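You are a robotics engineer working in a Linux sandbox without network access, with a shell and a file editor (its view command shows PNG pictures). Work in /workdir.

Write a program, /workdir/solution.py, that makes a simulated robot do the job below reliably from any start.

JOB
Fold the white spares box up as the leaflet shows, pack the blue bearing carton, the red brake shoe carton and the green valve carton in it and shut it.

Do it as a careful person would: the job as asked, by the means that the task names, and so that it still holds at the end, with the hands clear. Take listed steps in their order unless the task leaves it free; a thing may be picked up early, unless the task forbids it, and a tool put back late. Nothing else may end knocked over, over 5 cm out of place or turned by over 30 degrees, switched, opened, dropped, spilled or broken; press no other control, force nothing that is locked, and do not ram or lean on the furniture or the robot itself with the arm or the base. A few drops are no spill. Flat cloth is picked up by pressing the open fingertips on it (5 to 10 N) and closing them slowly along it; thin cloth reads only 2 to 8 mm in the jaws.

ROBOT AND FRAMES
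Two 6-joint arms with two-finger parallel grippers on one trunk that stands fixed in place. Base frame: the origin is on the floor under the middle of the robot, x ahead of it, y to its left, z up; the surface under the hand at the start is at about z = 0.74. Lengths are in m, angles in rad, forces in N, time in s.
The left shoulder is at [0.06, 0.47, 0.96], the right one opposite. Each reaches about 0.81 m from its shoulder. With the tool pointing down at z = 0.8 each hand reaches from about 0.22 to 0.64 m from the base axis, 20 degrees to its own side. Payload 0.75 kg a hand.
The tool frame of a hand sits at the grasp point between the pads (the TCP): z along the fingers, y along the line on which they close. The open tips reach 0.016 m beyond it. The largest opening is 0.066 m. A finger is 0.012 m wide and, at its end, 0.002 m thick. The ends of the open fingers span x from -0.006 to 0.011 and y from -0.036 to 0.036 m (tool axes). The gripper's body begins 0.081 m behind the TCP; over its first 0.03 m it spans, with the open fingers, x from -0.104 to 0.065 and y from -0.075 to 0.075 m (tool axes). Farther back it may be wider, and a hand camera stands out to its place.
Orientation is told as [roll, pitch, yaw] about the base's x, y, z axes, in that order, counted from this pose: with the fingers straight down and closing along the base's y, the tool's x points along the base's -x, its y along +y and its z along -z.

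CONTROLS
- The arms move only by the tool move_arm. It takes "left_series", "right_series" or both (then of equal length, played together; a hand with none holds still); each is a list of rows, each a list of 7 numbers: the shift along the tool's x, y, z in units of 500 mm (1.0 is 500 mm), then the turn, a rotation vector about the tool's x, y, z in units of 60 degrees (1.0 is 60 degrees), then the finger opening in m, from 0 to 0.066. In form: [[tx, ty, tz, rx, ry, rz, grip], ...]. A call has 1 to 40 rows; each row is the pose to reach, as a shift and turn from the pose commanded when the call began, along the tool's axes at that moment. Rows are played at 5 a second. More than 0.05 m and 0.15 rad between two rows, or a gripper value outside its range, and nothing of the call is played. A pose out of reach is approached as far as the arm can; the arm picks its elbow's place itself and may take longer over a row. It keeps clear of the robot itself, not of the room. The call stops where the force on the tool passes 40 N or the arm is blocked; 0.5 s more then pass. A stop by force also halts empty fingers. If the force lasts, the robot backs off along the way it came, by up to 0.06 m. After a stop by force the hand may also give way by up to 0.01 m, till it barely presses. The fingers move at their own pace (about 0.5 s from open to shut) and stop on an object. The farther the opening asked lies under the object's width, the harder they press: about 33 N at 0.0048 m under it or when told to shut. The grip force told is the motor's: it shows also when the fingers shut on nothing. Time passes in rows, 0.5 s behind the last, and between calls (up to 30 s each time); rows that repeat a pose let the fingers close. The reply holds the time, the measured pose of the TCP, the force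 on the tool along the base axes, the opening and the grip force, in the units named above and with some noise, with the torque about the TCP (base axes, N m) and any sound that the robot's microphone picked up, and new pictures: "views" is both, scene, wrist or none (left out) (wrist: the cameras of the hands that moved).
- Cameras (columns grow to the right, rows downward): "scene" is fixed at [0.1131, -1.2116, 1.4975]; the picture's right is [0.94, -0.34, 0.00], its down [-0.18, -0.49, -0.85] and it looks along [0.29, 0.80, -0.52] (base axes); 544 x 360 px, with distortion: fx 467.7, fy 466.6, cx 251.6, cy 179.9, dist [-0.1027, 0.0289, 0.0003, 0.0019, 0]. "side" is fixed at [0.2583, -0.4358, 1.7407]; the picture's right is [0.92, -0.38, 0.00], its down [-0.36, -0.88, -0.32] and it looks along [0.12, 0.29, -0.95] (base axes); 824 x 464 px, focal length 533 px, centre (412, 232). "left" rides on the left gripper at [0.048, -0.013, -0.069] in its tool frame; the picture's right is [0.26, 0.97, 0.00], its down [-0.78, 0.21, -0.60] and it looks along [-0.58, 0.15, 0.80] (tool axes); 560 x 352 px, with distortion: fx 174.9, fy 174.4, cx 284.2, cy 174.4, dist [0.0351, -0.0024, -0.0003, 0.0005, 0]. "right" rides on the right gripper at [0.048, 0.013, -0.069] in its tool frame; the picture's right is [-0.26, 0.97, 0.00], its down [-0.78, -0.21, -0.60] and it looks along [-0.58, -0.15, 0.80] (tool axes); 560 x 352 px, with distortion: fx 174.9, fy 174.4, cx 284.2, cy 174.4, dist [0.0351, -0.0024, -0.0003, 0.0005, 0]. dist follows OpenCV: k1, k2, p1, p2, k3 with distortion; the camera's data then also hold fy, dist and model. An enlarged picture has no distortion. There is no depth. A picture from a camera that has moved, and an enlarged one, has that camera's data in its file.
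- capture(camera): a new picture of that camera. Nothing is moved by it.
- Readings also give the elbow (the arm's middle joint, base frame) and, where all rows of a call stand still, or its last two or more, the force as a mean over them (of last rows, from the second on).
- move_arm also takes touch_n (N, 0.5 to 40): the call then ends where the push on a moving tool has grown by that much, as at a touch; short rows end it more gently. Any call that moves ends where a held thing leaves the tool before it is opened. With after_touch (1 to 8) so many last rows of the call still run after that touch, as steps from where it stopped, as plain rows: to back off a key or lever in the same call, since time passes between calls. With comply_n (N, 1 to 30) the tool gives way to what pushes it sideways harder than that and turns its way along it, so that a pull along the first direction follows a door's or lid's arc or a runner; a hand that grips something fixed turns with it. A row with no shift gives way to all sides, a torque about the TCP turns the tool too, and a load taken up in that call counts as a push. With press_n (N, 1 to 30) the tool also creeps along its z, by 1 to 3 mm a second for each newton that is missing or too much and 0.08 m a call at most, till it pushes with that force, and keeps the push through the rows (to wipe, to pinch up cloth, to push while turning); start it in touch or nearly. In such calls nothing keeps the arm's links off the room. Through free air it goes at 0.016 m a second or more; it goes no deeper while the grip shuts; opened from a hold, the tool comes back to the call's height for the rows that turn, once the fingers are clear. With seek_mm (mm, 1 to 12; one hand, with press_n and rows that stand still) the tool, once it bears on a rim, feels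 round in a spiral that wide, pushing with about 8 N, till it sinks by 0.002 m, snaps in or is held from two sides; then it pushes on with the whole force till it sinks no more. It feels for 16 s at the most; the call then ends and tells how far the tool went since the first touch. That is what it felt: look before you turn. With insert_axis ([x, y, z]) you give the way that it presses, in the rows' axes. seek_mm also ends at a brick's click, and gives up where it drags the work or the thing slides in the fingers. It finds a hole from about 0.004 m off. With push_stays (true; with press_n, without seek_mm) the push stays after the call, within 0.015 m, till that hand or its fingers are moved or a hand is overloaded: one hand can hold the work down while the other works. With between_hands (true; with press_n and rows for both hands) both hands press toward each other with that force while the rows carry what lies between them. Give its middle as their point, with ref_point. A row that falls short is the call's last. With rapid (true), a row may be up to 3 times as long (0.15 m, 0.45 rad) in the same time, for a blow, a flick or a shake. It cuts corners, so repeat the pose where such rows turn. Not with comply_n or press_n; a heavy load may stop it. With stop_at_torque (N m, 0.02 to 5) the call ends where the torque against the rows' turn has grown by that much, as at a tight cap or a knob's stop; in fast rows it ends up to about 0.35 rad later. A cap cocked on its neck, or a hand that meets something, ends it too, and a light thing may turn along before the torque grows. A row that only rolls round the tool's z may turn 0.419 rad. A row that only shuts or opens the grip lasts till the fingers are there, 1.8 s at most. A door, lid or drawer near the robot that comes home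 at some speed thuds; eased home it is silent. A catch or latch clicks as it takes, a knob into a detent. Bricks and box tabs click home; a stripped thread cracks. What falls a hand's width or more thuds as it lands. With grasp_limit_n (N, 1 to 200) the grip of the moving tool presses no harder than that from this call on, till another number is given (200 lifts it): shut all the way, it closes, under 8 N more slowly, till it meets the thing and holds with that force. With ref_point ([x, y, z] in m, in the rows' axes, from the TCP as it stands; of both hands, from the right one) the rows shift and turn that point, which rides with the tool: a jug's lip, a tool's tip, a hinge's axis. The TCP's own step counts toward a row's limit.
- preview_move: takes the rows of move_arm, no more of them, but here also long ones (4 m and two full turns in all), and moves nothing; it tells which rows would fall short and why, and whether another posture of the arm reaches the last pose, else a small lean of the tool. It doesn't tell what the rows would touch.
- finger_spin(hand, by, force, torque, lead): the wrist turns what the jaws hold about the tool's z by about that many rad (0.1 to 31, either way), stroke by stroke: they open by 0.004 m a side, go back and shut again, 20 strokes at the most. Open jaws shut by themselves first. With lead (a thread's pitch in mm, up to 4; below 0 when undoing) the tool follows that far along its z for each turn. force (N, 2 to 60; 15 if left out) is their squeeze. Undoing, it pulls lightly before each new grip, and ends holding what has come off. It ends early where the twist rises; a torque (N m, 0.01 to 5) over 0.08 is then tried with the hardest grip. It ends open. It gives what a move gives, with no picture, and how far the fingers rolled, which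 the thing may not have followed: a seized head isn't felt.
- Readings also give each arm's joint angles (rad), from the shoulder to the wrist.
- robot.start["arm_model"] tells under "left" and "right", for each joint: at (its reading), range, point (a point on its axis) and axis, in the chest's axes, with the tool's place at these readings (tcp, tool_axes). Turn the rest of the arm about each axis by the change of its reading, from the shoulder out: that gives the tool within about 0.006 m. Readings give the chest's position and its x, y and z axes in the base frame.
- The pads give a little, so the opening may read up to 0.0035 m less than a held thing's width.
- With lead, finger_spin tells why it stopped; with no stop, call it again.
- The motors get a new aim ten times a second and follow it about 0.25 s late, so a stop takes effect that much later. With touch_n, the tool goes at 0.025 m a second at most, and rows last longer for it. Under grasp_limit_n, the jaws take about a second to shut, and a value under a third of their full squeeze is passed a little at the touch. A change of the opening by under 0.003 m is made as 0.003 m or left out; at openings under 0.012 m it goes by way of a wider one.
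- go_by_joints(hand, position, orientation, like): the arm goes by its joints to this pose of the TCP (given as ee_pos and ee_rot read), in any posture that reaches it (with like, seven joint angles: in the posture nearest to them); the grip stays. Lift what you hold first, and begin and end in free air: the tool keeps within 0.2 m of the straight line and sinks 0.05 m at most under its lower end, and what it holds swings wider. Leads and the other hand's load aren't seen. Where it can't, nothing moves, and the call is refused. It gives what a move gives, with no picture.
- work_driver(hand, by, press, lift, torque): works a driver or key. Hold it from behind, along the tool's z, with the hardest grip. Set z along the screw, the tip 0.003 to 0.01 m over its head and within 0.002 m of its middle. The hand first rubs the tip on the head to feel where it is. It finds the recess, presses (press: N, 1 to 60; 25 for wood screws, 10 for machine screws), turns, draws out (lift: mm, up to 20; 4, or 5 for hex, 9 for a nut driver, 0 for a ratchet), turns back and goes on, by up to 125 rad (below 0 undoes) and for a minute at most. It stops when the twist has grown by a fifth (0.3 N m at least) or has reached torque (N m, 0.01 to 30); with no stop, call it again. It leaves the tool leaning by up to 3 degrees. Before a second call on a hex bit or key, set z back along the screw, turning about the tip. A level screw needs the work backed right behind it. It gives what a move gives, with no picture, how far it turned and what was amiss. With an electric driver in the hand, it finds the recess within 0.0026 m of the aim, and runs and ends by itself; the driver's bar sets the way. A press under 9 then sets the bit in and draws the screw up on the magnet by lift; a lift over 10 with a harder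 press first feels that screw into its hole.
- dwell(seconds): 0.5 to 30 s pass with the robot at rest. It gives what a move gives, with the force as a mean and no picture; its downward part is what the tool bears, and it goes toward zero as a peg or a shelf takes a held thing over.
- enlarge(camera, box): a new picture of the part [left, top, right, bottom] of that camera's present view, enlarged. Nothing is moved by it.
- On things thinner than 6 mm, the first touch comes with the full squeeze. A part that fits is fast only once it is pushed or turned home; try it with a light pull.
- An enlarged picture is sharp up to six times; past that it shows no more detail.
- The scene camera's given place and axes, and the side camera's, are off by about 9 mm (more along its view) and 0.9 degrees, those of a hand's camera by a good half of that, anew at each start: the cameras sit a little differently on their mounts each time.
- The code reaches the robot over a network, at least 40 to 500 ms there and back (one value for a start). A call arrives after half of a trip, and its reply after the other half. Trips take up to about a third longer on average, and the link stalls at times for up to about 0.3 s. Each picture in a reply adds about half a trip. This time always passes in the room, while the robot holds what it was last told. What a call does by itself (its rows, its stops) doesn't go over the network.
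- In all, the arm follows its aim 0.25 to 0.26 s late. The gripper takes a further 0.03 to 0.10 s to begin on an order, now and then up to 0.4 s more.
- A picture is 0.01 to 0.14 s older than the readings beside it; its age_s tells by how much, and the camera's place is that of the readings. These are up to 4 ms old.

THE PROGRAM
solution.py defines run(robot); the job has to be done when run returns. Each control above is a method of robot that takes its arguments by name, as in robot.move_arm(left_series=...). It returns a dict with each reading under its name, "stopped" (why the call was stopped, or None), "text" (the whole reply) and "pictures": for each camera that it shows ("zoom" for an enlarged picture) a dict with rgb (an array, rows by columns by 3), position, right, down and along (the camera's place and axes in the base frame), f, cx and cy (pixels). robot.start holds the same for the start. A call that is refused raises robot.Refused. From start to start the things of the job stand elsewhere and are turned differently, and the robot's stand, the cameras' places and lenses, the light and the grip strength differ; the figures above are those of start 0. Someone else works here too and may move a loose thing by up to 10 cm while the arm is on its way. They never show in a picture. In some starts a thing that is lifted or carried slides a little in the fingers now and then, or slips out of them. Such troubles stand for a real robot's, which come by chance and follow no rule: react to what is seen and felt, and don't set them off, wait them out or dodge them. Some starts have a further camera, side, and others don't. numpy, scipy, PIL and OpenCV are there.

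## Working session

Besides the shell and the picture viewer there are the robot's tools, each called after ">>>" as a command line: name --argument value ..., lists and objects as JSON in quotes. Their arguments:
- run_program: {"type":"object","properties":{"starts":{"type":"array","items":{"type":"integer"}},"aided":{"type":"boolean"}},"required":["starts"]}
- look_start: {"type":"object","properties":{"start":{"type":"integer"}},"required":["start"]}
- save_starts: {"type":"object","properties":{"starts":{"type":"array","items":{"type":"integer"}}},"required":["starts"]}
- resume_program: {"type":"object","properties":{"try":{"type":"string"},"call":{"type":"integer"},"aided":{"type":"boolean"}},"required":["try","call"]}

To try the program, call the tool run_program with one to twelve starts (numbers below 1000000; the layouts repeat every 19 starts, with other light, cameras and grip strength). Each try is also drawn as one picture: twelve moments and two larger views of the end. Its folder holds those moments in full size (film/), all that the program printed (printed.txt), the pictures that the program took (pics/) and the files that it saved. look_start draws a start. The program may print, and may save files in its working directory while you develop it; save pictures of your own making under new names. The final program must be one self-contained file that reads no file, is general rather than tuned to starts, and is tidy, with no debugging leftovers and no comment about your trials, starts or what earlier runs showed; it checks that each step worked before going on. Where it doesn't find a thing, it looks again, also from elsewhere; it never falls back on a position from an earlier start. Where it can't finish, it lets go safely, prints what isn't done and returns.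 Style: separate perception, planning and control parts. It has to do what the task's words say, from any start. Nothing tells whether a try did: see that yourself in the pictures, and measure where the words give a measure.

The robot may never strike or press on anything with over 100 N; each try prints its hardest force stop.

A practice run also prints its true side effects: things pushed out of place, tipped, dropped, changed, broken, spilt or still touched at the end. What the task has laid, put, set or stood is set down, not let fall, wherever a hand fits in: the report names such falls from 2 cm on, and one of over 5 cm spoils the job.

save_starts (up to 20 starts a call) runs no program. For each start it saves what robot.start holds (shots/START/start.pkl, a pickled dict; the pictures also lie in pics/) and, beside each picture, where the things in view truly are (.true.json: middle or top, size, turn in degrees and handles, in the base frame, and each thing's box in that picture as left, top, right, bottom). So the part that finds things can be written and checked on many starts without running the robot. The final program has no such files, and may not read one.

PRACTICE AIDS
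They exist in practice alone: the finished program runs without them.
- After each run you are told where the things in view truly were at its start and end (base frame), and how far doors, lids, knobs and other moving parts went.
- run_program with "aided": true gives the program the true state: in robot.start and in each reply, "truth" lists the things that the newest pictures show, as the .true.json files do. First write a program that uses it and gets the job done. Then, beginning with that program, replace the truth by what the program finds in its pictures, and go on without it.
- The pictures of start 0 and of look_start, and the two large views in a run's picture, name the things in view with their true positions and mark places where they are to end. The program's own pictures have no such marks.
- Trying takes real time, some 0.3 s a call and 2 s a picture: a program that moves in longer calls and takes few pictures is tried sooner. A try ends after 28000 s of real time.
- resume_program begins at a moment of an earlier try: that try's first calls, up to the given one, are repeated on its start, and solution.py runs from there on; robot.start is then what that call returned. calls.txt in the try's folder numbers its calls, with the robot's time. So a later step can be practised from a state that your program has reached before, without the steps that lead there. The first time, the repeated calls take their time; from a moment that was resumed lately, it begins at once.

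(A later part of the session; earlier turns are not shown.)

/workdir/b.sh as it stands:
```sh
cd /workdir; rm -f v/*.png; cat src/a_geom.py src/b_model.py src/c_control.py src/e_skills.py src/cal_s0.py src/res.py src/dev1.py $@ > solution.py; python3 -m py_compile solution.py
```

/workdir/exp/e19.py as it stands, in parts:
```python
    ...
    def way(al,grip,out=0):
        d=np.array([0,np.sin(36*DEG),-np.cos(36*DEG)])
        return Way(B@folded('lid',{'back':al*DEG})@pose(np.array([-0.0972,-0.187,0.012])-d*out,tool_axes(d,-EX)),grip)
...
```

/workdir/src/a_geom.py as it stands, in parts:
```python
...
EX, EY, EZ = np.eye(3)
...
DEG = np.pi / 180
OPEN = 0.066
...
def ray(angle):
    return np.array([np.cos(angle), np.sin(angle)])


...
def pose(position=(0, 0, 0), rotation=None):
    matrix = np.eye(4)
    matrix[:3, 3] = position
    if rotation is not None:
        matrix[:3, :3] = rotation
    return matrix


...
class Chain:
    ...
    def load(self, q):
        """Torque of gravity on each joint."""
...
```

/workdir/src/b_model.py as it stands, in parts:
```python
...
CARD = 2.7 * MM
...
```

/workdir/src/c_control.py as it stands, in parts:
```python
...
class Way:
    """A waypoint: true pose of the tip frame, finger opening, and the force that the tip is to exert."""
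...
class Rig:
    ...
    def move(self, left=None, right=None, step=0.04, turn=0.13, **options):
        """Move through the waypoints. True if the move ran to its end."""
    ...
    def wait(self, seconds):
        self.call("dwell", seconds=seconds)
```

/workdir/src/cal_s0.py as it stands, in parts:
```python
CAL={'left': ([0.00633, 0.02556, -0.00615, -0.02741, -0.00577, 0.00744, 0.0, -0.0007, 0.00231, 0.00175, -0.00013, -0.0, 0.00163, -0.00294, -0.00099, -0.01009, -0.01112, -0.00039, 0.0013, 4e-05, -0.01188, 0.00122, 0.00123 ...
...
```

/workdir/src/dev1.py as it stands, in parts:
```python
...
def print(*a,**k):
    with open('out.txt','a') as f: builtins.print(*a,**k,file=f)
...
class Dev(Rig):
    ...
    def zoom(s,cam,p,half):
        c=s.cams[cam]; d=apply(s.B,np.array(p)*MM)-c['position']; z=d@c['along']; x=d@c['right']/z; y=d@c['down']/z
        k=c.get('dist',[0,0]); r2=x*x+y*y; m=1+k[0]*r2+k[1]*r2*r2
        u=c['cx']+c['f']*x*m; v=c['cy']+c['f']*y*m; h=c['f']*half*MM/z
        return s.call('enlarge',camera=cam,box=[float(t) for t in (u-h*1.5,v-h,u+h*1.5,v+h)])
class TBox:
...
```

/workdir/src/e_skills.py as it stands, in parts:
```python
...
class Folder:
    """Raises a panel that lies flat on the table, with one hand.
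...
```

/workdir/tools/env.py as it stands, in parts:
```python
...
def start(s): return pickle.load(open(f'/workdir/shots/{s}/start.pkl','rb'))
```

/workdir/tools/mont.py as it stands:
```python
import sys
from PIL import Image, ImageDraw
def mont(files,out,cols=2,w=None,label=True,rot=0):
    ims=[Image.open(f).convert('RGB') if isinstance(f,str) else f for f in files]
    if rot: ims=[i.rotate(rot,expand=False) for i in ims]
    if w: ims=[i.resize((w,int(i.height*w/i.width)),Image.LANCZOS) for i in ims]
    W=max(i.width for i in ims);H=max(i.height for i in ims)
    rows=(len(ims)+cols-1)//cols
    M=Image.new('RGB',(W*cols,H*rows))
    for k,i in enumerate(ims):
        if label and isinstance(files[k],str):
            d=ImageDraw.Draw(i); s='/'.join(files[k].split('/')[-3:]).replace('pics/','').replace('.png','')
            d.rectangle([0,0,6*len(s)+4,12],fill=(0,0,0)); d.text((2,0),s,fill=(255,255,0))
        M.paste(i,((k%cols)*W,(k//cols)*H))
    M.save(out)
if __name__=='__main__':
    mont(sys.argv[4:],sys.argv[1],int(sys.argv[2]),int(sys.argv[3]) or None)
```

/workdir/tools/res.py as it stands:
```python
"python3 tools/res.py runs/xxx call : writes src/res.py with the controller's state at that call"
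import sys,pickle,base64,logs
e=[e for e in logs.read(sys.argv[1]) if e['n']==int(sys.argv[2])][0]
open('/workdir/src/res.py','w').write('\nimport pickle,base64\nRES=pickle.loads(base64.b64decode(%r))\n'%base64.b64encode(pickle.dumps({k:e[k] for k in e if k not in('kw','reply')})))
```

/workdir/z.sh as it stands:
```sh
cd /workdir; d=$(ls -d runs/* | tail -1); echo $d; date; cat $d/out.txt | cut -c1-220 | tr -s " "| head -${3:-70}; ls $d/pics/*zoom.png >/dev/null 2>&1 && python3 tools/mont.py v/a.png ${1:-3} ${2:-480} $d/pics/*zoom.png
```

```bash
cd /workdir && sh z.sh 3 480 | tail -n +10
```

```text
247 t656 r(-99 -220 63) e(-2 2 2) g29.7/0
248 t658 r(-93 -185 15) e(4 2 3) g29.7/0
249 t664 r(-96 -73 106) e(2 -3 -1) g1.7/33 box 0.385 -0.081 9.9 tilt 1 back 82 nw 90 lid 7 inner 101 top 80
250 t669 box 0.385 -0.080 9.9 tilt 1
251 t674 r(-95 -137 163) e(2 -1 1) g29.7/0 box 0.384 -0.081 9.9 back 35 nw 87 lid -0
252 t678 r(2 -291 104) e(2 0 3) g0.0/26
253 t680 r(1 -268 72) e(0 3 0) g0.0/26
254 t685 r(1 -83 100) e(1 -1 -2) g0.0/26 box 0.384 -0.081 9.9 tilt 1 nbe 89 back 87 lid 4
255 t687 r(-0 -74 97) e(-1 5 2) g12.3/0 box 0.384 -0.081 9.7 back 90 lid 13 fbe 90
256 t687 box 0.384 -0.080 9.6
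257 t692 l(25 72 58) e(1 4 -1) g24.9/1 box 0.386 -0.075 7.5 lid 12 top 78
258 t694 r(1 -70 76) e(-0 5 2) g43.4/1 box 0.386 -0.073 6.7 lid 33 front 90 inner 102
260 t696 r(1 -67 63) e(-0 5 2) g55.2/1 box 0.386 -0.072 6.3 lid 46 fw 86
261 t698 l(19 99 92) e(0 2 0) g0.0/25 box 0.388 -0.077 6.1 lid 51 fw 87
262 t700 r(2 -64 53) e(1 5 3) g61.9/2 box 0.387 -0.072 6.1 lid 59
263 t700 box 0.387 -0.072 6.3
```

View /workdir/v/a.png

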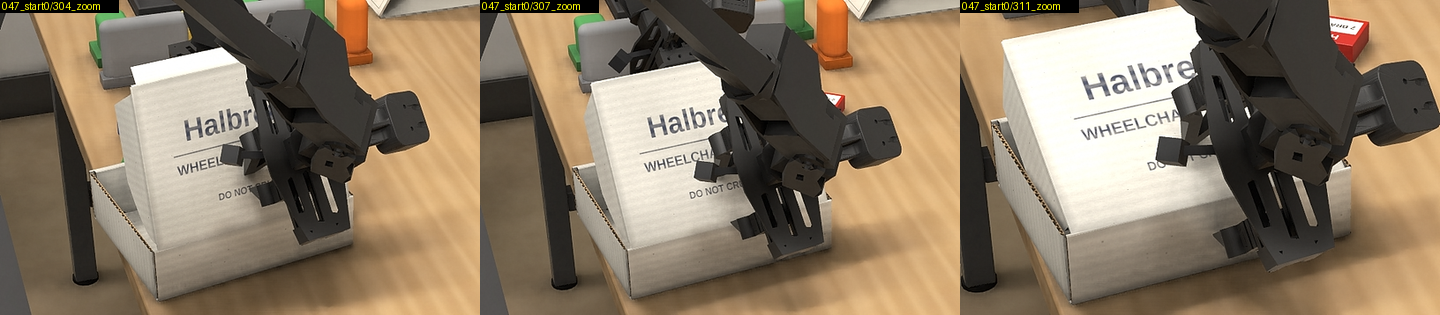

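```bash
cd /workdir && python3 tools/res.py runs/047_start0 264 && cat > exp/e20.py <<'E'
def run(robot):
    b=Dev(robot,CAL); box=TBox(b); L=b.arms['left']; R=b.arms['right']
    f=Folder(b,box,'front',0.0,'left'); r=Folder(b,box,'back',0.0)
    def lid(lam,push=0):
        lam*=DEG; t=-50*DEG+lam/18
        P=0.0534*ray(90*DEG)+0.045*ray(90*DEG+lam)+CARD/2*ray(lam)
        return r.way(P,t,(CARD/2-P[0])/np.cos(t),push=-r.crease[:3,:3]@[np.cos(lam),0,np.sin(lam)]*push)
    def flap(lam,phi,rr=0.024,push=0,off=0):
        lam*=DEG; phi*=DEG
        P=np.array([-0.163,0.0534])+0.1528*ray(90*DEG-lam)+rr*ray(90*DEG-lam-phi)+(CARD/2+off)*ray(180*DEG-lam-phi)
        return f.way(P,-50*DEG,0,push=-f.crease[:3,0]*push)
    b.move(right=[lid(a,5) for a in (62,65,68)],left=[flap(68,84,off=0.02)],step=0.01,views='wrist')
    b.move(left=[flap(68,84),flap(68,94,push=3),flap(68,106,push=6)],step=0.004,views='wrist'); b.zoom('side',[0,60,60],110)
    b.move(right=[lid(a,5) for a in (71,74,77)],left=[flap(a,106,push=6) for a in (71,74,77)],views='wrist'); b.zoom('side',[0,60,60],110)
    b.move(left=[flap(77,100,push=0),flap(77,90,off=0.03)],views='wrist')
    b.move(right=[lid(a,8) for a in (80,83,86,90)],views='wrist'); b.zoom('side',[0,60,60],110)
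    b.move(right=[lid(90,18)],views='wrist'); b.wait(10)
    b.move(right=[lid(90,0),Way(pose(EZ*0.03+r.crease[:3,0]*0.03)@lid(90).tip,OPEN)],views='wrist'); b.wait(20); b.zoom('side',[0,60,60],110)
E
sh b.sh exp/e20.py && python3 tools/mock.py runs/047_start0 264
```

```text
mock ok 17.1
```

>>> resume_program --try "047_start0" --call 264 --aided true

```text
start 0: the program ran to its end; ended at 751 s after 13 calls; force stops 0; side effects: none; picture: runs/048_start0/film.png
truly, at the start (base frame, m): white spares box middle [0.474, -0.168, 0.741], turned 163.0 degrees; blue bearing carton middle [0.361, 0.139, 0.749], turned 21.0 degrees; white spares box inside top [0.473, -0.17, 0.743], turned 163.0 degrees; red brake shoe carton middle [0.565, 0.133, 0.749], turned 143.0 degrees; green valve carton middle [0.342, 0.055, 0.749], turned 156.0 degrees; grey hip guide middle [0.385, 0.272, 0.781], turned -90.0 degrees; white spares box right back ear middle [0.32, -0.233, 0.741], turned to 0.0 degrees (shut 90.0, open 0.0); white spares box right side middle [0.352, -0.13, 0.741], turned to 0.0 degrees (shut 90.0, open 0.0); white spares box back wall middle [0.442, -0.272, 0.741], turned to -0.0 degrees (shut 90.0, open 0.0); white spares box right lid wing middle [0.298, -0.338, 0.741], turned to 0.0 degrees (shut 90.0, open 0.0); white spares box right front ear middle [0.383, -0.028, 0.741], turned to -0.0 degrees (shut 90.0, open 0.0); white spares box lid middle [0.412, -0.37, 0.741], turned to 0.0 degrees (shut 90.0, open 0.0); green foam cell middle [0.36, 0.345, 0.768], turned -88.0 degrees; white spares box front wall middle [0.506, -0.065, 0.741], turned to -0.0 degrees (shut 90.0, open 0.0); grey hip guide middle [0.53, 0.272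, 0.781], turned -90.0 degrees; yellow foam cell middle [0.443, 0.345, 0.762], turned -88.0 degrees
truly, at the end (base frame, m): white spares box middle [0.387, -0.067, 0.741], turned -174.0 degrees; blue bearing carton middle [0.361, 0.139, 0.749], turned 21.0 degrees; white spares box inside top [0.387, -0.068, 0.743], turned -174.0 degrees; red brake shoe carton middle [0.565, 0.133, 0.749], turned 143.0 degrees; green valve carton middle [0.342, 0.058, 0.749], turned 158.0 degrees; white spares box wall top middle [0.378, 0.012, 0.795], turned to 77.0 degrees (shut 90.0, open 0.0); white spares box back wall middle [0.396, -0.149, 0.768], turned to 87.7 degrees (shut 90.0, open 0.0); white spares box front wall middle [0.378, 0.015, 0.768], turned to 89.6 degrees (shut 90.0, open 0.0); white spares box inner wall middle [0.379, 0.008, 0.77], turned to 102.0 degrees (shut 90.0, open 0.0); white spares box lid flap middle [0.379, 0.003, 0.768], turned to 86.0 degrees (shut 90.0, open 0.0); white spares box right back ear middle [0.324, -0.152, 0.768], turned to 89.5 degrees (shut 90.0, open 0.0); white spares box left back ear middle [0.467, -0.137, 0.768], turned to 89.5 degrees (shut 90.0, open 0.0); white spares box right front ear middle [0.307, 0.004, 0.768], turned to 89.6 degrees (shut 90.0, open 0.0); white spares box lid middle [0.388, -0.074, 0.792], turned to 93.8 degrees (shut 90.0, open 0.0); white spares box right lid wing middle [0.29, -0.081, 0.772], turned to 88.0 degrees (shut 90.0, open 0.0); white spares box left lid wing middle [0.485, -0.06, 0.772], turned to 88.0 degrees (shut 90.0, open 0.0)
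truly, parts that move: white spares box right back ear turns from 90 (shut) to 0 (open) degrees: 0 at the start, 0 to 90.3 on the way, 89.5 at the end; white spares box right side turns from 90 (shut) to 0 (open) degrees: 0 at the start, 0 to 88.9 on the way, 88.8 at the end; white spares box back wall turns from 90 (shut) to 0 (open) degrees: -0 at the start, -0.1 to 90.5 on the way, 87.7 at the end; white spares box right lid wing turns from 90 (shut) to 0 (open) degrees: 0 at the start, 0 to 90.5 on the way, 88 at the end; white spares box right front ear turns from 90 (shut) to 0 (open) degrees: -0 at the start, -0 to 89.6 on the way, 89.6 at the end; white spares box lid turns from 90 (shut) to 0 (open) degrees: 0 at the start, -0.3 to 94.2 on the way, 93.8 at the end; white spares box front wall turns from 90 (shut) to 0 (open) degrees: -0 at the start, -0 to 90.4 on the way, 89.6 at the end; white spares box lid flap turns from 90 (shut) to 0 (open) degrees: 83.9 at the start, 83.6 to 125.9 on the way, 86 at the end
```

```bash
cd /workdir && sh z.sh 2 560
```

```text
runs/048_start0
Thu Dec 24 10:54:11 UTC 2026
265 t703 l(-1 87 100) e(-3 1 -0) g0.0/26 r(-0 -63 49) e(-2 3 -1) g62.2/0 box 0.385 -0.068 6.1 nbe 90 ns 89 back 90 nw 87 nfe 90 lid 65 front 90 inner 102 top 77 fbe 90 ffe 90 fw 87 fs 89 flap 84
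266 t706 l(-2 56 92) e(-4 -3 3) g0.0/25 box 0.385 -0.067 5.9 flap 119
267 t706 box 0.385 -0.067 6.0
268 t709 l(-10 56 69) e(-11 -6 4) g0.0/25 r(1 -61 43) e(-0 5 0) g62.2/1 lid 73 flap 126
269 t709 box 0.386 -0.067 6.0
270 t711 l(1 100 74) e(1 2 1) g0.0/26 lid 74 flap 98
271 t713 r(0 -63 30) e(-0 3 -3) g66.1/2 box 0.386 -0.067 6.3 back 88 lid 93 flap 87
273 t716 r(1 -63 28) e(1 3 -5) g66.1/2 nw 88 lid 94 fw 88 flap 86
274 t727 box 0.387 -0.066 6.3
275 t729 r(-2 -95 62) e(-1 0 -1) g65.5/0 box 0.387 -0.067 6.3 fbe 90
```

View /workdir/v/a.png

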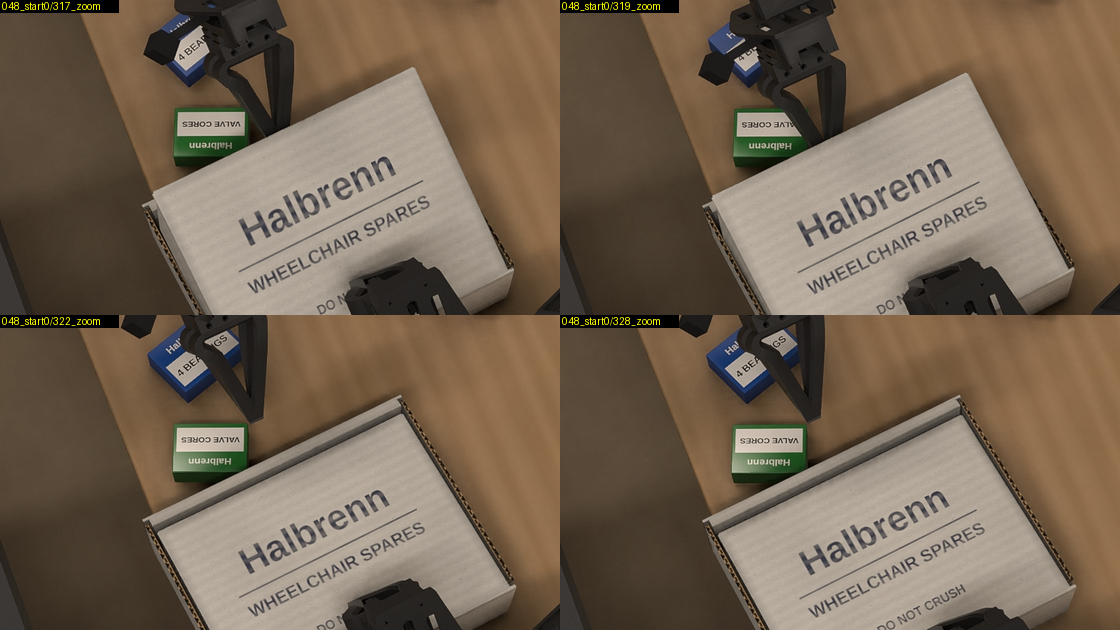

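```bash
cd /workdir && cat exp/e1.py tools/cal0.py tools/cal1.py tools/cal2.py tools/cal3.py tools/mkcal0.py tools/env.py tools/mont.py; cut -c1-700 src/cal_s0.py
```

```text
def run(robot):
    b=Bot(robot); b.cams=robot.start['pictures']
    D=rpy([0,0,0])
    print(b.call('preview_move',right_series=[[0,0,0.1,0,0,0,0.05],[-1,0,0.1,0,0,0,0.05]])['text'])
    b.go(left=[([0.3,0.42,1.1],D)],right=[([0.2,-0.68,1.1],D)],views='both')
    for bx in ([370,140,570,430],[375,140,565,240],[375,230,565,330],[375,320,565,420]): b.zoom('side',bx)
    for bx in ([380,145,480,215],[460,140,560,210],[385,275,485,345],[470,265,570,335],[390,360,490,425],[470,350,570,415]): b.zoom('side',bx)
    rng=np.random.default_rng(0)
    for h in ('right','left'):
        for i in range(14):
            sg=1 if h=='right' else -1
            p=[rng.uniform(0.3,0.55),rng.uniform(-0.35,-0.0) if h=='right' else rng.uniform(-0.15,0.0),rng.uniform(0.82,0.92)]
            if h=='left': p[0]=rng.uniform(0.3,0.48)
            az=np.arctan2(p[1]+sg*0.47,p[0]-0.06)
            tilt=rng.uniform(0,0.7) if h=='right' else rng.uniform(0.4,0.9)
            Q=rv([0,0,az+rng.uniform(-0.4,0.4)])@rv([0,-tilt,0])@rv([0,0,rng.uniform(-1.6,1.6)])@D
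            b.go(**{h:[(p,Q,0.066 if i%3 else 0.0),(None,),(None,)]},views='wrist')
        b.go(**{h:[([0.3,-0.55*sg,1.1],D)]})
import sys; sys.path.insert(0,'/workdir/tools'); sys.path.insert(0,'/workdir/src')
from rect import *
from base0 import rv,vr,rpy,unit,frame
from scipy.ndimage import map_coordinates, gaussian_filter
from scipy.optimize import least_squares
import pickle,glob
half=[(0,191.0),(38.3,191.0),(40,194.1),(71,194.1),(72.7,191.0),(95.2,191.0),(98,141.3),(98,134.5),(102.2,134.5),(104,137),(141.7,137),(151.5,117.5),(151.5,78.4),(153.5,78.4),(153.5,-78.4),(151.5,-78.4),(151.5,-117.5),(141.7,-137),(104,-137),(104,-78.4),(100.7,-81),(100.7,-134.9),(97.2,-134.9),(97.2,-140.5),(105.2,-141.8),(113.9,-147.2),(123,-157.7),(132.4,-171.8),(141.6,-189.6),(141.6,-262.7),(97.2,-280.3),(97.2,-287.7),(92,-287.7),(80.7,-332.3),(0,-332.3)]
OUT=np.array(half[1:-1]+[(-x,y) for x,y in half[-2:0:-1]])/1000
slot=np.array([(37.3,72.8),(73.8,72.8),(73.8,77.3),(37.3,77.3)])/1000
def samples(polys,step=0.004):
    P=[];T=[]
    for poly in polys:
        for a,b in zip(poly,np.roll(poly,-1,0)):
            L=np.linalg.norm(b-a)
            if L<0.008: continue
            for t in np.linspace(0.003/L,1-0.003/L,max(1,int(L/step))): P.append(a+(b-a)*t);T.append((b-a)/L)
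    z=np.zeros((len(P),1)); return np.c_[np.array(P),z],np.c_[np.array(T),z]
def proj(c,Rc,pc,P):
    d=(P-pc)@Rc; z=np.maximum(d[:,2],1e-3); x=d[:,0]/z;y=d[:,1]/z
    ok=(d[:,2]>0.01)&(x*x+y*y<4.5)
    if 'dist' in c:
        k1,k2,p1,p2,k3=c['dist']; r2=x*x+y*y; m=1+k1*r2+k2*r2*r2
        x,y=x*m+2*p1*x*y+p2*(r2+2*x*x),y*m+p1*(r2+2*y*y)+2*p2*x*y
    return np.c_[c['cx']+c['f']*x-.5,c['cy']+c.get('fy',c['f'])*y-.5],ok
def fit(c,B,yaw,init=None):
    Rb=rv([0,0,yaw]); rgb=c['rgb'].astype(float)
    sm=gaussian_filter(rgb,(1,1,0)); S=sm.sum(2); chroma=(sm[...,0]-sm[...,2])/(S+1)
    card=np.clip((0.19-chroma)/0.08,0,1); dark=S<170
    blue=gaussian_filter(rgb[...,2],0.7)
    Rc=np.c_[c['right'],c['down'],c['along']]; U,_,V=np.linalg.svd(Rc); Rc=U@V; pc=c['position'].copy()
    if init: Rc,pc=init
    H,W=S.shape; x=np.zeros(6)
    for w in [30,25,20,14,10,7,5,3,3,2]:
        P,T=samples([OUT]+([slot,(slot*[-1,1])[::-1]] if w<=5 else [])); P=P@Rb.T+B; T=T@Rb.T
        R1,p1=rv(x[:3])@Rc,pc+x[3:]
        uv,ok=proj(c,R1,p1,P); u2,_=proj(c,R1,p1,P+T*1e-4); t=u2-uv; t/=np.linalg.norm(t,axis=1)[:,None]+1e-12
        n=np.c_[t[:,1],-t[:,0]]
        ok&=(uv[:,0]>2)&(uv[:,1]>2)&(uv[:,0]<W-3)&(uv[:,1]<H-3)
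        P,uv,n=P[ok],uv[ok],n[ok]
        s=np.arange(-w-2,w+2.01,0.25); q=uv[:,None]+n[:,None]*s[None,:,None]
        g=lambda im: map_coordinates(im,[q[...,1],q[...,0]],order=1,mode='nearest')
        C=g(card);Dk=g(dark.astype(float));Bl=g(blue)
        e=(Bl[:,6:-10]-Bl[:,10:-6])*np.clip(C[:,:-16]-C[:,16:],0,0.3)/0.3*(Dk[:,:-16]<.1)*(Dk[:,16:]<.1)
        k=e.argmax(1); good=(e.max(1)>5)&(k>0)&(k<e.shape[1]-1); tgt=uv+n*s[8:-8][k][:,None]
        P,n,tgt=P[good],n[good],tgt[good]
        f=lambda x: np.r_[((proj(c,rv(x[:3])@Rc,pc+x[3:],P)[0]-tgt)*n).sum(1),x[:3]/0.06*w/5,x[3:]/0.01*w/5]
        r=least_squares(f,x,loss='cauchy',f_scale=max(0.4,w/5),x_scale=[1,1,1,.2,.2,.2]); x=r.x
    return rv(x[:3])@Rc,pc+x[3:],dict(P=P,n=n,tgt=tgt,res=np.median(abs(r.fun[:-6])))
def draw(c,Rc,pc,B,yaw):
    im=c['rgb'].copy(); P,T=samples([OUT,slot,slot*[-1,1]]); uv,ok=proj(c,Rc,pc,P@rv([0,0,yaw]).T+B)
    for u in uv[ok]: cv2.circle(im,tuple((u*16).astype(int)),12,(255,0,0),-1,cv2.LINE_AA,4)
    return Image.fromarray(im)
def truepose(T):
    b=[t for t in T if t['name']=='white spares box'][0]
    M={'back wall':((0,-108.3),(0,-81.5)),'front wall':((0,108.2),(0,81.5)),'right side':((-128.1,0),(-101.5,0)),'lid':((0,-211.3),(0,-134.9)),'right back ear':((-128.1,-107.6),(-128.8,-78.3)),'right front ear':((-128.1,107.6),(-128.8,78.3)),'inner wall':((0,167.3),(0,141.3)),'wall top':((0,138.1),(0,134.6))}
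    A=[(0,0)];Bp=[b['centre'][:2]]
    for t in T:
        if t['name'][17:] in M: A+=M[t['name'][17:]]; Bp+=[t['centre'][:2],t['pivot'][:2]]
    A=np.array(A)/1000@[1,1j];Bp=np.array(Bp)@[1,1j]
    yaw=np.angle(((Bp-Bp.mean())*np.conj(A-A.mean())).sum()); c=Bp.mean()-A.mean()*np.exp(1j*yaw)
    return np.array([c.real,c.imag,0.7427]),yaw
if __name__=='__main__':
    from mont import mont
    d=sys.argv[1]; L=pickle.load(open(d+'/log.pkl','rb')); B,yaw=truepose(L[0]['reply']['truth']); print(B,np.degrees(yaw))
    out=[];ims=[]
    for h in ('right','left'):
        fs=sorted(glob.glob(d+'/pics/*_%s.png'%h)); es=[L[0]]+[e for e in L if h+'_series' in e['kw'] and e['kw'].get('views')]
        for f,e in zip(fs,es):
            c=load(f)
            try: Rc,pc,i=fit(c,B,yaw)
            except Exception as ex: print(ex); continue
            R_=np.c_[c['right'],c['down'],c['along']]; tcp=np.array(e['reply'][h+'_ee_pos']); t2=pc+Rc@R_.T@(tcp-c['position'])
            print(f[-13:],len(i['P']),round(i['res'],2),np.degrees(vr(Rc@R_.T)).round(1),((t2-tcp)*1000).round(1),e['reply'][h+'_joint angles'])
            out.append((h,c,e,Rc,pc,i)); ims.append(draw(c,Rc,pc,B,yaw))
    pickle.dump((L[0]['reply']['arm_model'],out),open(d+'/cal.pkl','wb')); mont(ims,'v/a.png',5,380)
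from cal0 import *
J=[0,1,3,4,5,6]
class Chain:
    def __init__(s,m):
        s.q0=np.array(m['at'])[J]; s.pt=np.array(m['point'])[J]+[0,0,0.96]; s.ax=np.array([unit(a) for a in np.array(m['axis'])[J]])
        s.tcp=np.array(m['tcp'])+[0,0,0.96]; U,_,V=np.linalg.svd(np.array(m['tool_axes']).T); s.R=U@V
    def fk(s,q):
        R=np.eye(3);t=np.zeros(3);P=[];A=[]
        for p,a,d in zip(s.pt,s.ax,q-s.q0):
            P.append(R@p+t);A.append(R@a); Q=rv(a*d); t=t+R@(p-Q@p); R=R@Q
        return R@s.tcp+t,R@s.R,np.array(P),np.array(A)
    def grav(s,q):
        p,R,P,A=s.fk(q); C=[(P[1]+P[2])/2,(P[2]+P[4])/2,p-0.12*R[:,2]]; m=[0.8,0.8,1.0]; first=[1,2,5]
        return np.array([sum(A[j]@np.cross(c-P[j],[0,0,-9.8*mm]) for c,mm,f in zip(C,m,first) if j<=f) for j in range(6)])
if __name__=='__main__':
  np.set_printoptions(suppress=True,linewidth=170)
  am,out=pickle.load(open(sys.argv[1]+'/cal.pkl','rb'))
  for h in ('right','left'):
    ch=Chain(am[h]); O=[o for o in out if o[0]==h]
    print([x.round(4) for x in ch.fk(np.array([0,0,np.pi/2,0,0,0]))])
    print('fk err',np.array([ch.fk(np.array(o[2]['reply'][h+'_joint angles'])[J])[0]-o[2]['reply'][h+'_ee_pos'] for o in O]).std(0)*1000)
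    def pred(x,o):
        _,c,e,Rc,pc,i=o; q=np.array(e['reply'][h+'_joint angles'])[J]
        p0,R0_,_,_=ch.fk(q); p1,R1,_,_=ch.fk(q+x[:6]+x[12:18]*ch.grav(q))
        R_=np.c_[c['right'],c['down'],c['along']]; Rb=rv(x[21:24])
        return Rb@R1@rv(x[6:9])@R0_.T@R_, Rb@(p1+R1@(R0_.T@(c['position']-p0)+x[9:12])-ch.pt[0])+ch.pt[0]+x[18:21]
    for name,act in [('off+mount',range(12)),('+sag',range(18)),('+base',range(24))]:
        sig=np.r_[[0.05]*6,[0.01]*3,[0.005]*3,[0.02]*6,[0.005]*3,[0.01]*3]; act=list(act)
        def full(y): x=np.zeros(24); x[act]=y; return x*sig
        def f(y):
            x=full(y); return np.concatenate([((proj(o[1],*pred(x,o),o[5]['P'])[0]-o[5]['tgt'])*o[5]['n']).sum(1) for o in O]+[y])
        r=least_squares(f,np.zeros(len(act)),loss='soft_l1'); x=full(r.x)
        E=np.array([np.r_[np.degrees(vr(o[3]@pred(x,o)[0].T)),(o[4]-pred(x,o)[1])*1000] for o in O])
        print(h,name,'px',np.median(abs(r.fun)).round(2),'err',E[2:].std(0).round(2)); print('   ',np.degrees(x[:9]).round(2),(x[9:12]*1000).round(1),x[12:18].round(4),(x[18:21]*1000).round(1),np.degrees(x[21:]).round(2))
    print(E.round(1).T)
from cal1 import *
np.set_printoptions(suppress=True,linewidth=190)
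def ik(ch,p,R,q):
    for i in range(30):
        p1,R1,P,A=ch.fk(q); e=np.r_[p-p1,vr(R@R1.T)]; Jm=np.r_[np.cross(A,p1-P).T,A.T]
        q=q+np.linalg.solve(Jm.T@Jm+1e-6*np.eye(6),Jm.T@e)
    return q,Jm
L=pickle.load(open('../runs/005_start0/log.pkl','rb'))
for h in ('right','left'):
    ch=Chain(L[0]['reply']['arm_model'][h]); prev=L[0]['cmd'][h]
    for e in L:
        if h+'_series' not in e['kw'] or e['name']!='move_arm': continue
        q=np.array(e['reply'][h+'_joint angles'])[J]; p,R=e['cmd'][h]; qc,Jm=ik(ch,p,R,q)
        qb,_=ik(ch,p+(prev[0]-p)*0.2,R@rv(vr(R.T@prev[1])*0.2),qc); prev=(p,R)
        tau=Jm.T@np.r_[e['reply'][h+'_wrist_force'],e['reply'][h+'_torque']]
        print(h[0],((qc-q)*1000).round(0),((qc-qb)*1000).round(0),ch.grav(q).round(1)[1:5],tau.round(1))
from cal1 import *
np.set_printoptions(suppress=True,linewidth=190)
def ik(ch,p,R,q):
    for i in range(10):
        p1,R1,P,A=ch.fk(q); e=np.r_[p-p1,vr(R@R1.T)]; Jm=np.r_[np.cross(A,p1-P).T,A.T]
        q=q+np.linalg.solve(Jm.T@Jm+1e-6*np.eye(6),Jm.T@e)
    return q,Jm
L=pickle.load(open('../runs/007_start0/log.pkl','rb'))
h='right'
ch=Chain(L[0]['reply']['arm_model'][h]); qp=np.zeros(6)
for e in L[:56]:
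    if e['name'] not in ('move_arm','go_by_joints','dwell'): continue
    q=np.array(e['reply'][h+'_joint angles'])[J]; q,_=ik(ch,e['reply'][h+'_ee_pos'],rpy(e['reply'][h+'_ee_rot']),q); p,R=e['cmd'][h]; qc,Jm=ik(ch,p,R,q)
    tau=Jm.T@np.r_[e['reply'][h+'_wrist_force'],e['reply'][h+'_torque']]
    if e['n'] not in (25,26,27,33,34,40,46): print(e['n'],((qc-q)*1000).round(0),((q-qp)*1000).round(0),tau.round(1))
    qp=q
print(ch.grav(q))
from cal0 import *
exec(open('/workdir/src/a_geom.py').read()+open('/workdir/src/c_control.py').read())
np.set_printoptions(suppress=True,linewidth=170)
am,out=pickle.load(open('/workdir/runs/005_start0/cal.pkl','rb')); st=pickle.load(open('/workdir/shots/0/start.pkl','rb')); CAL={}
for h in HANDS:
    a=Arm(h,st); ch=a.chain; O=[o for o in out if o[0]==h]; Q=[];M=[]
    for o in O:
        a.read(o[2]['reply']); Q.append(a.q); c=o[1]; M.append(inverse(a.reading)@pose(c['position'],np.c_[c['right'],c['down'],c['along']]))
    M=np.mean(M,0); M[:3,:3]=orthonormal(M[:3,:3])
    def f(y):
        x=y*ch.SPREAD; r=[y]
        for o,q in zip(O,Q):
            C=ch.true_tool(q,x)@nudged(M,x[18:]); r.append(((proj(o[1],C[:3,:3],C[:3,3],o[5]['P'])[0]-o[5]['tgt'])*o[5]['n']).sum(1))
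        return np.concatenate(r)
    x=least_squares(f,np.zeros(24),loss='soft_l1').x*ch.SPREAD; Mt=nudged(M,x[18:])
    im=np.max([o[1]['rgb'].max(2) for o in O if o[2]['reply'][h+'_opening']>0.06],0); c=O[0][1]
    v,u=np.nonzero(im<110); tips=[]
    for sg in (-1,1):
        uv,_=proj(c,Mt[:3,:3],Mt[:3,3],np.array([[0.007,sg*0.034,0.016],[0.007,sg*0.034,0.026]])); d=unit(uv[1]-uv[0])
        pts=np.c_[u,v]; pts=pts[np.linalg.norm(pts-uv[0],axis=1)<25]; sc=pts@d; tips.append(pts[sc>sc.max()-0.8].mean(0)+d*0.8); print(uv[0],tips[-1])
    t=least_squares(lambda t:(proj(c,Mt[:3,:3],Mt[:3,3],t+np.array([[0.0046,-0.0338,0],[0.0046,0.0338,0]]))[0]-tips).ravel(),ch.TIP).x
    print(h,x[18:21],t); CAL[h]=(x.round(5).tolist(),t.round(5).tolist())
CAMS={k:{a:(b.tolist() if hasattr(b,'tolist') else b) for a,b in st['pictures'][k].items() if a!='rgb'} for k in ('scene','side')}
open('/workdir/src/cal_s0.py','w').write('CAL=%r\nCAMS=%r\nAM=%r\n'%(CAL,CAMS,am))
import runpy,pickle,numpy as np
G=runpy.run_path('/workdir/solution.py'); globals().update({k:v for k,v in G.items() if not k.startswith('__') and k!='print'})
def start(s): return pickle.load(open(f'/workdir/shots/{s}/start.pkl','rb'))
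import sys
from PIL import Image, ImageDraw
def mont(files,out,cols=2,w=None,label=True,rot=0):
    ims=[Image.open(f).convert('RGB') if isinstance(f,str) else f for f in files]
    if rot: ims=[i.rotate(rot,expand=False) for i in ims]
    if w: ims=[i.resize((w,int(i.height*w/i.width)),Image.LANCZOS) for i in ims]
    W=max(i.width for i in ims);H=max(i.height for i in ims)
    rows=(len(ims)+cols-1)//cols
    M=Image.new('RGB',(W*cols,H*rows))
    for k,i in enumerate(ims):
        if label and isinstance(files[k],str):
            d=ImageDraw.Draw(i); s='/'.join(files[k].split('/')[-3:]).replace('pics/','').replace('.png','')
            d.rectangle([0,0,6*len(s)+4,12],fill=(0,0,0)); d.text((2,0),s,fill=(255,255,0))
        M.paste(i,((k%cols)*W,(k//cols)*H))
    M.save(out)
if __name__=='__main__':
    mont(sys.argv[4:],sys.argv[1],int(sys.argv[2]),int(sys.argv[3]) or None)
CAL={'left': ([0.00633, 0.02556, -0.00615, -0.02741, -0.00577, 0.00744, 0.0, -0.0007, 0.00231, 0.00175, -0.00013, -0.0, 0.00163, -0.00294, -0.00099, -0.01009, -0.01112, -0.00039, 0.0013, 4e-05, -0.01188, 0.00122, 0.00123, -0.0005], [0.00283, 0.00011, 0.01625]), 'right': ([0.02054, -0.0127, 0.00645, -0.06722, 0.02059, 0.04681, -0.0, 0.0005, 0.00239, 0.00808, 0.00023, -0.0, 0.00852, 0.00395, -0.00064, -0.0062, 0.00073, 0.00115, -0.00219, 0.00471, 0.00324, 0.00389, 0.00253, 0.00134], [0.00287, 0.00036, 0.01778])}
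CAMS={'scene': {'position': [0.1131, -1.2116, 1.4975], 'right': [0.9414, -0.3374, 0.0], 'down': [-0.1759, -0.4908, -0.8533], 'along': [0.2879, 0.8033, -0.5214], 'f': 467.7, 'cx': 251.6, 'cy': 179.9, 'fy': 466.6, 'dist': [-0.1027, 0.0289, 0.0003, 0.0019, 0.0], 'model': 'radial', 'age_s': 0.101}, 'side': {'position': [0.2583, -0.4358, 1.7407], 'right': [0.9233, -0.3841, 0.0], 'down': [-0.3641, -0.8753, -0.3181], 'along': [0.1222, 0.2937, -0.9481], 'f': 532.9, 'cx': 412.0, 'cy': 232.0, 'age_s': 0.111}}
AM={'left': {'at': [0.89762, 0.24278, 0.0, 1.42105, 0.00122, 1.4954, 0.89343], 'range': [[-3.05433, 3.05433], [-1.81514, 1.22173], [0.0, 0.0], [0.03491, 3.10669], [-3.05433, 3.05433], [-1.8326, 2.19911], [-3.05433, 3.05433]], 'point': [[0.06, 0.47, -0.048], [0.06, 0.47, 0.0], [0.06, 0.47, 0.0], [0.141, 0.3684, 0.2769], [0.2652, 0.2127, 0.2583], [0.3273, 0.1349, 0.249], [0.326, 0.1362, 0.1443]], 'axis': [[0.0, 0.0, -1.0], [0.7818, 0.6235, 0.0], [0.0, 0.0, 0.0], [0.7818, 0.6235, 0.0], [-0.6208, 0.7784, 0.0929], [0.7818, 0.6236, -0.0012], [0.0119, -0.013, 0.9998]], 'slides': [False, False, False, False, False, False, False], 'tcp': [0.325, 0.1375, 0.0493], 'tool_axes': [[-0.9999, 0.0032, 0.0111
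```

```bash
cd /workdir && python3 tools/mont.py v/a.png 4 400 $(for i in 0 1 2 3 5 7 9 11 13 17 1002 50007; do echo shots/$i/pics/000_scene.png; done); ls runs | head -5; ls runs/00[1-3]*/ | head -40
```

```text
002_start0
003_start0
005_start0
006_start0
007_start0
runs/002_start0/:
blank.png
blank2.png
blank3.png
calls.txt
film
film.png
leaf.png
leaf1.png
leaf2.png
leaf3.png
pics
printed.txt
solution.py

runs/003_start0/:
blank2.png
blank3.png
blank4.png
blank5.png
calls.txt
film
film.png
p1.png
p10.png
p2.png
p3.png
p4.png
p5.png
p6.png
p7.png
p8.png
p9.png
pics
printed.txt
solution.py
```

View /workdir/v/a.png

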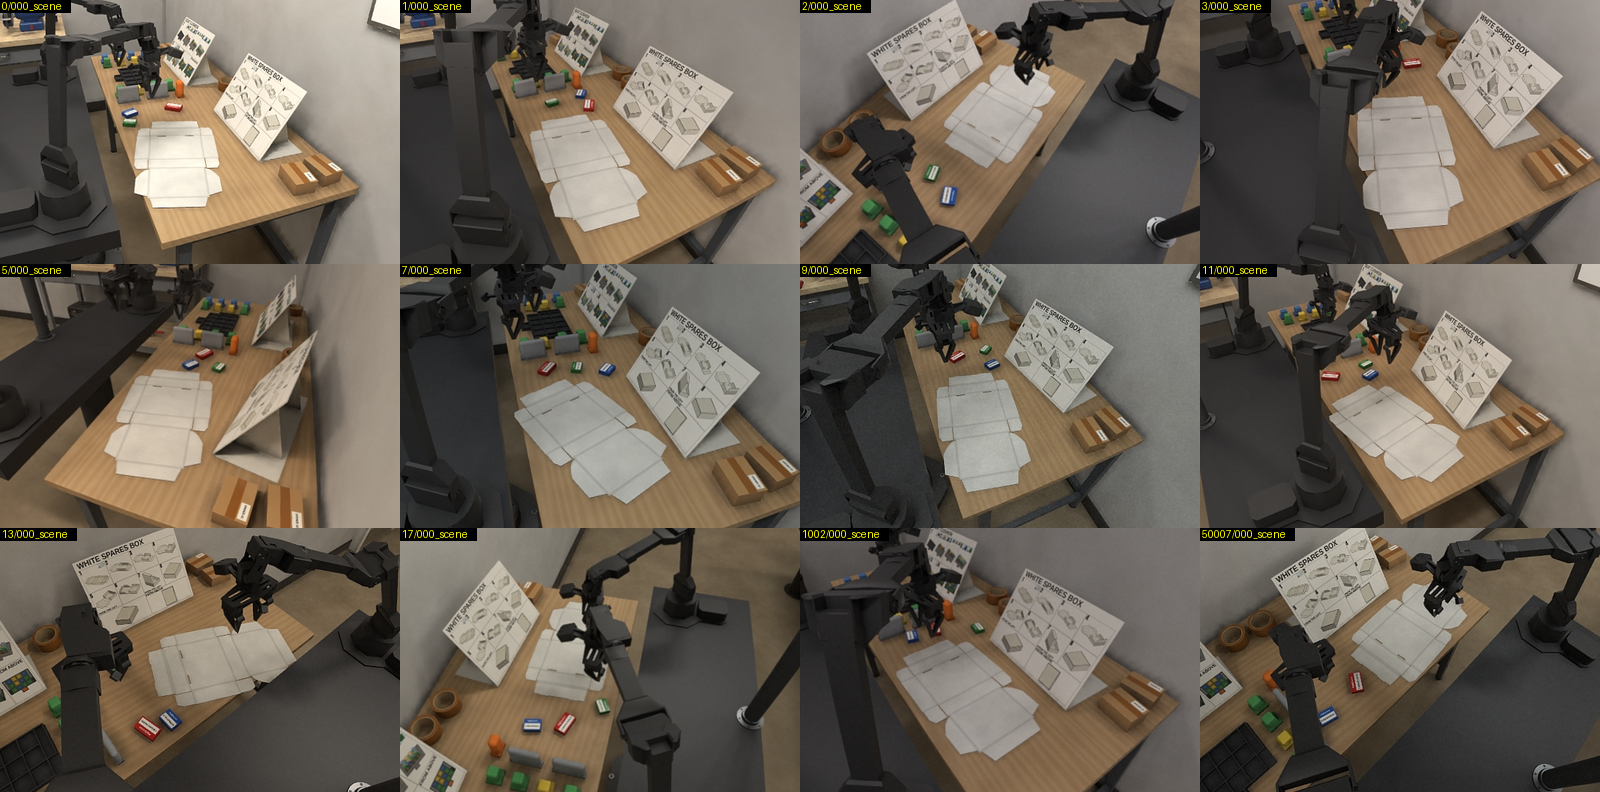

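```bash
cd /workdir && python3 tools/mont.py v/a.png 4 400 $(for i in 1 2 3 5 9 13 17 1002; do echo shots/$i/pics/000_right.png;  done) $(for i in 1 9 13 17; do echo shots/$i/pics/000_left.png;  done); ls runs/044_start0/pics/*.png | wc -l; python3 tools/mont.py v/b.png 4 480 $(ls runs/044_start0/pics/*_right.png runs/044_start0/pics/*_left.png | awk 'NR%2==0' | head -12); python3 - <<'E'
import pickle,glob,numpy as np
for d in sorted(glob.glob('/workdir/shots/*'),key=lambda s:int(s.split('/')[-1]))[:24]:
    s=pickle.load(open(d+'/start.pkl','rb')); c=s['pictures']['right']
    print(d.split('/')[-1],c['rgb'].shape,c['f'],c.get('fy'),c['cx'],c['cy'],c.get('dist'),c.get('model'),np.round(s['right_ee_pos'],2),np.round(s['left_ee_pos'],2),s['arm_model']['right']['point'][0],s['chest position'][2])
E
```

```text
30
0 (352, 560, 3) 174.9 174.4 284.2 174.4 [ 0.0351 -0.0024 -0.0003  0.0005  0.    ] radial [ 0.37 -0.2   1.01] [0.32 0.14 1.01] [0.06, -0.47, -0.048] 0.96
1 (352, 560, 3) 174.9 174.4 284.2 174.4 [ 0.0351 -0.0024 -0.0003  0.0005  0.    ] radial [ 0.28 -0.08  1.04] [0.33 0.13 1.  ] [0.06, -0.47, -0.048] 0.9603
2 (352, 560, 3) 174.9 174.4 284.2 174.4 [ 0.0351 -0.0024 -0.0003  0.0005  0.    ] radial [ 0.34 -0.11  1.05] [0.45 0.34 1.  ] [0.06, -0.47, -0.048] 0.9601
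3 (352, 560, 3) 174.9 174.4 284.2 174.4 [ 0.0351 -0.0024 -0.0003  0.0005  0.    ] radial [ 0.35 -0.05  0.98] [0.31 0.17 1.06] [0.06, -0.47, -0.0481] 0.96
4 (352, 560, 3) 174.9 174.4 284.2 174.4 [ 0.0351 -0.0024 -0.0003  0.0005  0.    ] radial [ 0.34 -0.09  1.  ] [0.35 0.22 1.06] [0.06, -0.47, -0.0481] 0.9599
5 (352, 560, 3) 174.9 174.4 284.2 174.4 [ 0.0351 -0.0024 -0.0003  0.0005  0.    ] radial [ 0.28 -0.08  1.06] [0.39 0.15 0.96] [0.06, -0.47, -0.048] 0.96
6 (352, 560, 3) 174.9 174.4 284.2 174.4 [ 0.0351 -0.0024 -0.0003  0.0005  0.    ] radial [ 0.34 -0.1   1.  ] [0.44 0.29 1.  ] [0.06, -0.47, -0.048] 0.96
7 (352, 560, 3) 174.9 174.4 284.2 174.4 [ 0.0351 -0.0024 -0.0003  0.0005  0.    ] radial [ 0.26 -0.12  1.07] [0.34 0.11 1.04] [0.06, -0.47, -0.048] 0.9601
8 (352, 560, 3) 174.9 174.4 284.2 174.4 [ 0.0351 -0.0024 -0.0003  0.0005  0.    ] radial [ 0.28 -0.08  1.07] [0.35 0.24 0.99] [0.06, -0.47, -0.0481] 0.96
9 (352, 560, 3) 174.9 174.4 284.2 174.4 [ 0.0351 -0.0024 -0.0003  0.0005  0.    ] radial [ 0.32 -0.15  1.06] [0.32 0.14 1.01] [0.06, -0.47, -0.048] 0.9601
10 (352, 560, 3) 174.9 174.4 284.2 174.4 [ 0.0351 -0.0024 -0.0003  0.0005  0.    ] radial [ 0.39 -0.16  0.98] [0.38 0.17 0.98] [0.06, -0.47, -0.0481] 0.9601
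11 (352, 560, 3) 174.9 174.4 284.2 174.4 [ 0.0351 -0.0024 -0.0003  0.0005  0.    ] radial [ 0.38 -0.24  1.05] [0.33 0.13 1.03] [0.06, -0.47, -0.0481] 0.9601
12 (352, 560, 3) 174.9 174.4 284.2 174.4 [ 0.0351 -0.0024 -0.0003  0.0005  0.    ] radial [ 0.34 -0.09  1.  ] [0.27 0.11 1.07] [0.06, -0.47, -0.048] 0.9601
13 (352, 560, 3) 174.9 174.4 284.2 174.4 [ 0.0351 -0.0024 -0.0003  0.0005  0.    ] radial [ 0.29 -0.01  1.05] [0.34 0.35 1.06] [0.06, -0.47, -0.0481] 0.96
14 (352, 560, 3) 174.9 174.4 284.2 174.4 [ 0.0351 -0.0024 -0.0003  0.0005  0.    ] radial [ 0.27 -0.09  1.05] [0.4  0.3  1.03] [0.06, -0.47, -0.0481] 0.9602
15 (352, 560, 3) 174.9 174.4 284.2 174.4 [ 0.0351 -0.0024 -0.0003  0.0005  0.    ] radial [ 0.33 -0.13  1.01] [0.37 0.19 1.  ] [0.06, -0.47, -0.048] 0.96
16 (352, 560, 3) 174.9 174.4 284.2 174.4 [ 0.0351 -0.0024 -0.0003  0.0005  0.    ] radial [ 0.28 -0.06  1.04] [0.34 0.24 1.07] [0.06, -0.47, -0.048] 0.9599
17 (352, 560, 3) 174.9 174.4 284.2 174.4 [ 0.0351 -0.0024 -0.0003  0.0005  0.    ] radial [ 0.36 -0.2   0.97] [0.28 0.07 1.05] [0.06, -0.47, -0.048] 0.9602
18 (352, 560, 3) 174.9 174.4 284.2 174.4 [ 0.0351 -0.0024 -0.0003  0.0005  0.    ] radial [ 0.28 -0.06  1.05] [0.37 0.19 1.01] [0.06, -0.47, -0.0481] 0.9599
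19 (352, 560, 3) 174.9 174.4 284.2 174.4 [ 0.0351 -0.0024 -0.0003  0.0005  0.    ] radial [ 0.31 -0.17  1.06] [0.33 0.12 1.01] [0.06, -0.47, -0.0481] 0.9599
20 (352, 560, 3) 174.9 174.4 284.2 174.4 [ 0.0351 -0.0024 -0.0003  0.0005  0.    ] radial [ 0.33 -0.13  1.01] [0.38 0.17 0.97] [0.06, -0.47, -0.048] 0.9598
21 (352, 560, 3) 174.9 174.4 284.2 174.4 [ 0.0351 -0.0024 -0.0003  0.0005  0.    ] radial [ 0.27 -0.09  1.07] [0.38 0.26 0.99] [0.06, -0.47, -0.0481] 0.96
22 (352, 560, 3) 174.9 174.4 284.2 174.4 [ 0.0351 -0.0024 -0.0003  0.0005  0.    ] radial [ 0.33 -0.11  0.98] [0.37 0.2  0.98] [0.06, -0.47, -0.0481] 0.9602
23 (352, 560, 3) 174.9 174.4 284.2 174.4 [ 0.0351 -0.0024 -0.0003  0.0005  0.    ] radial [ 0.29 -0.03  1.04] [0.35 0.23 1.02] [0.06, -0.47, -0.0481] 0.96
```

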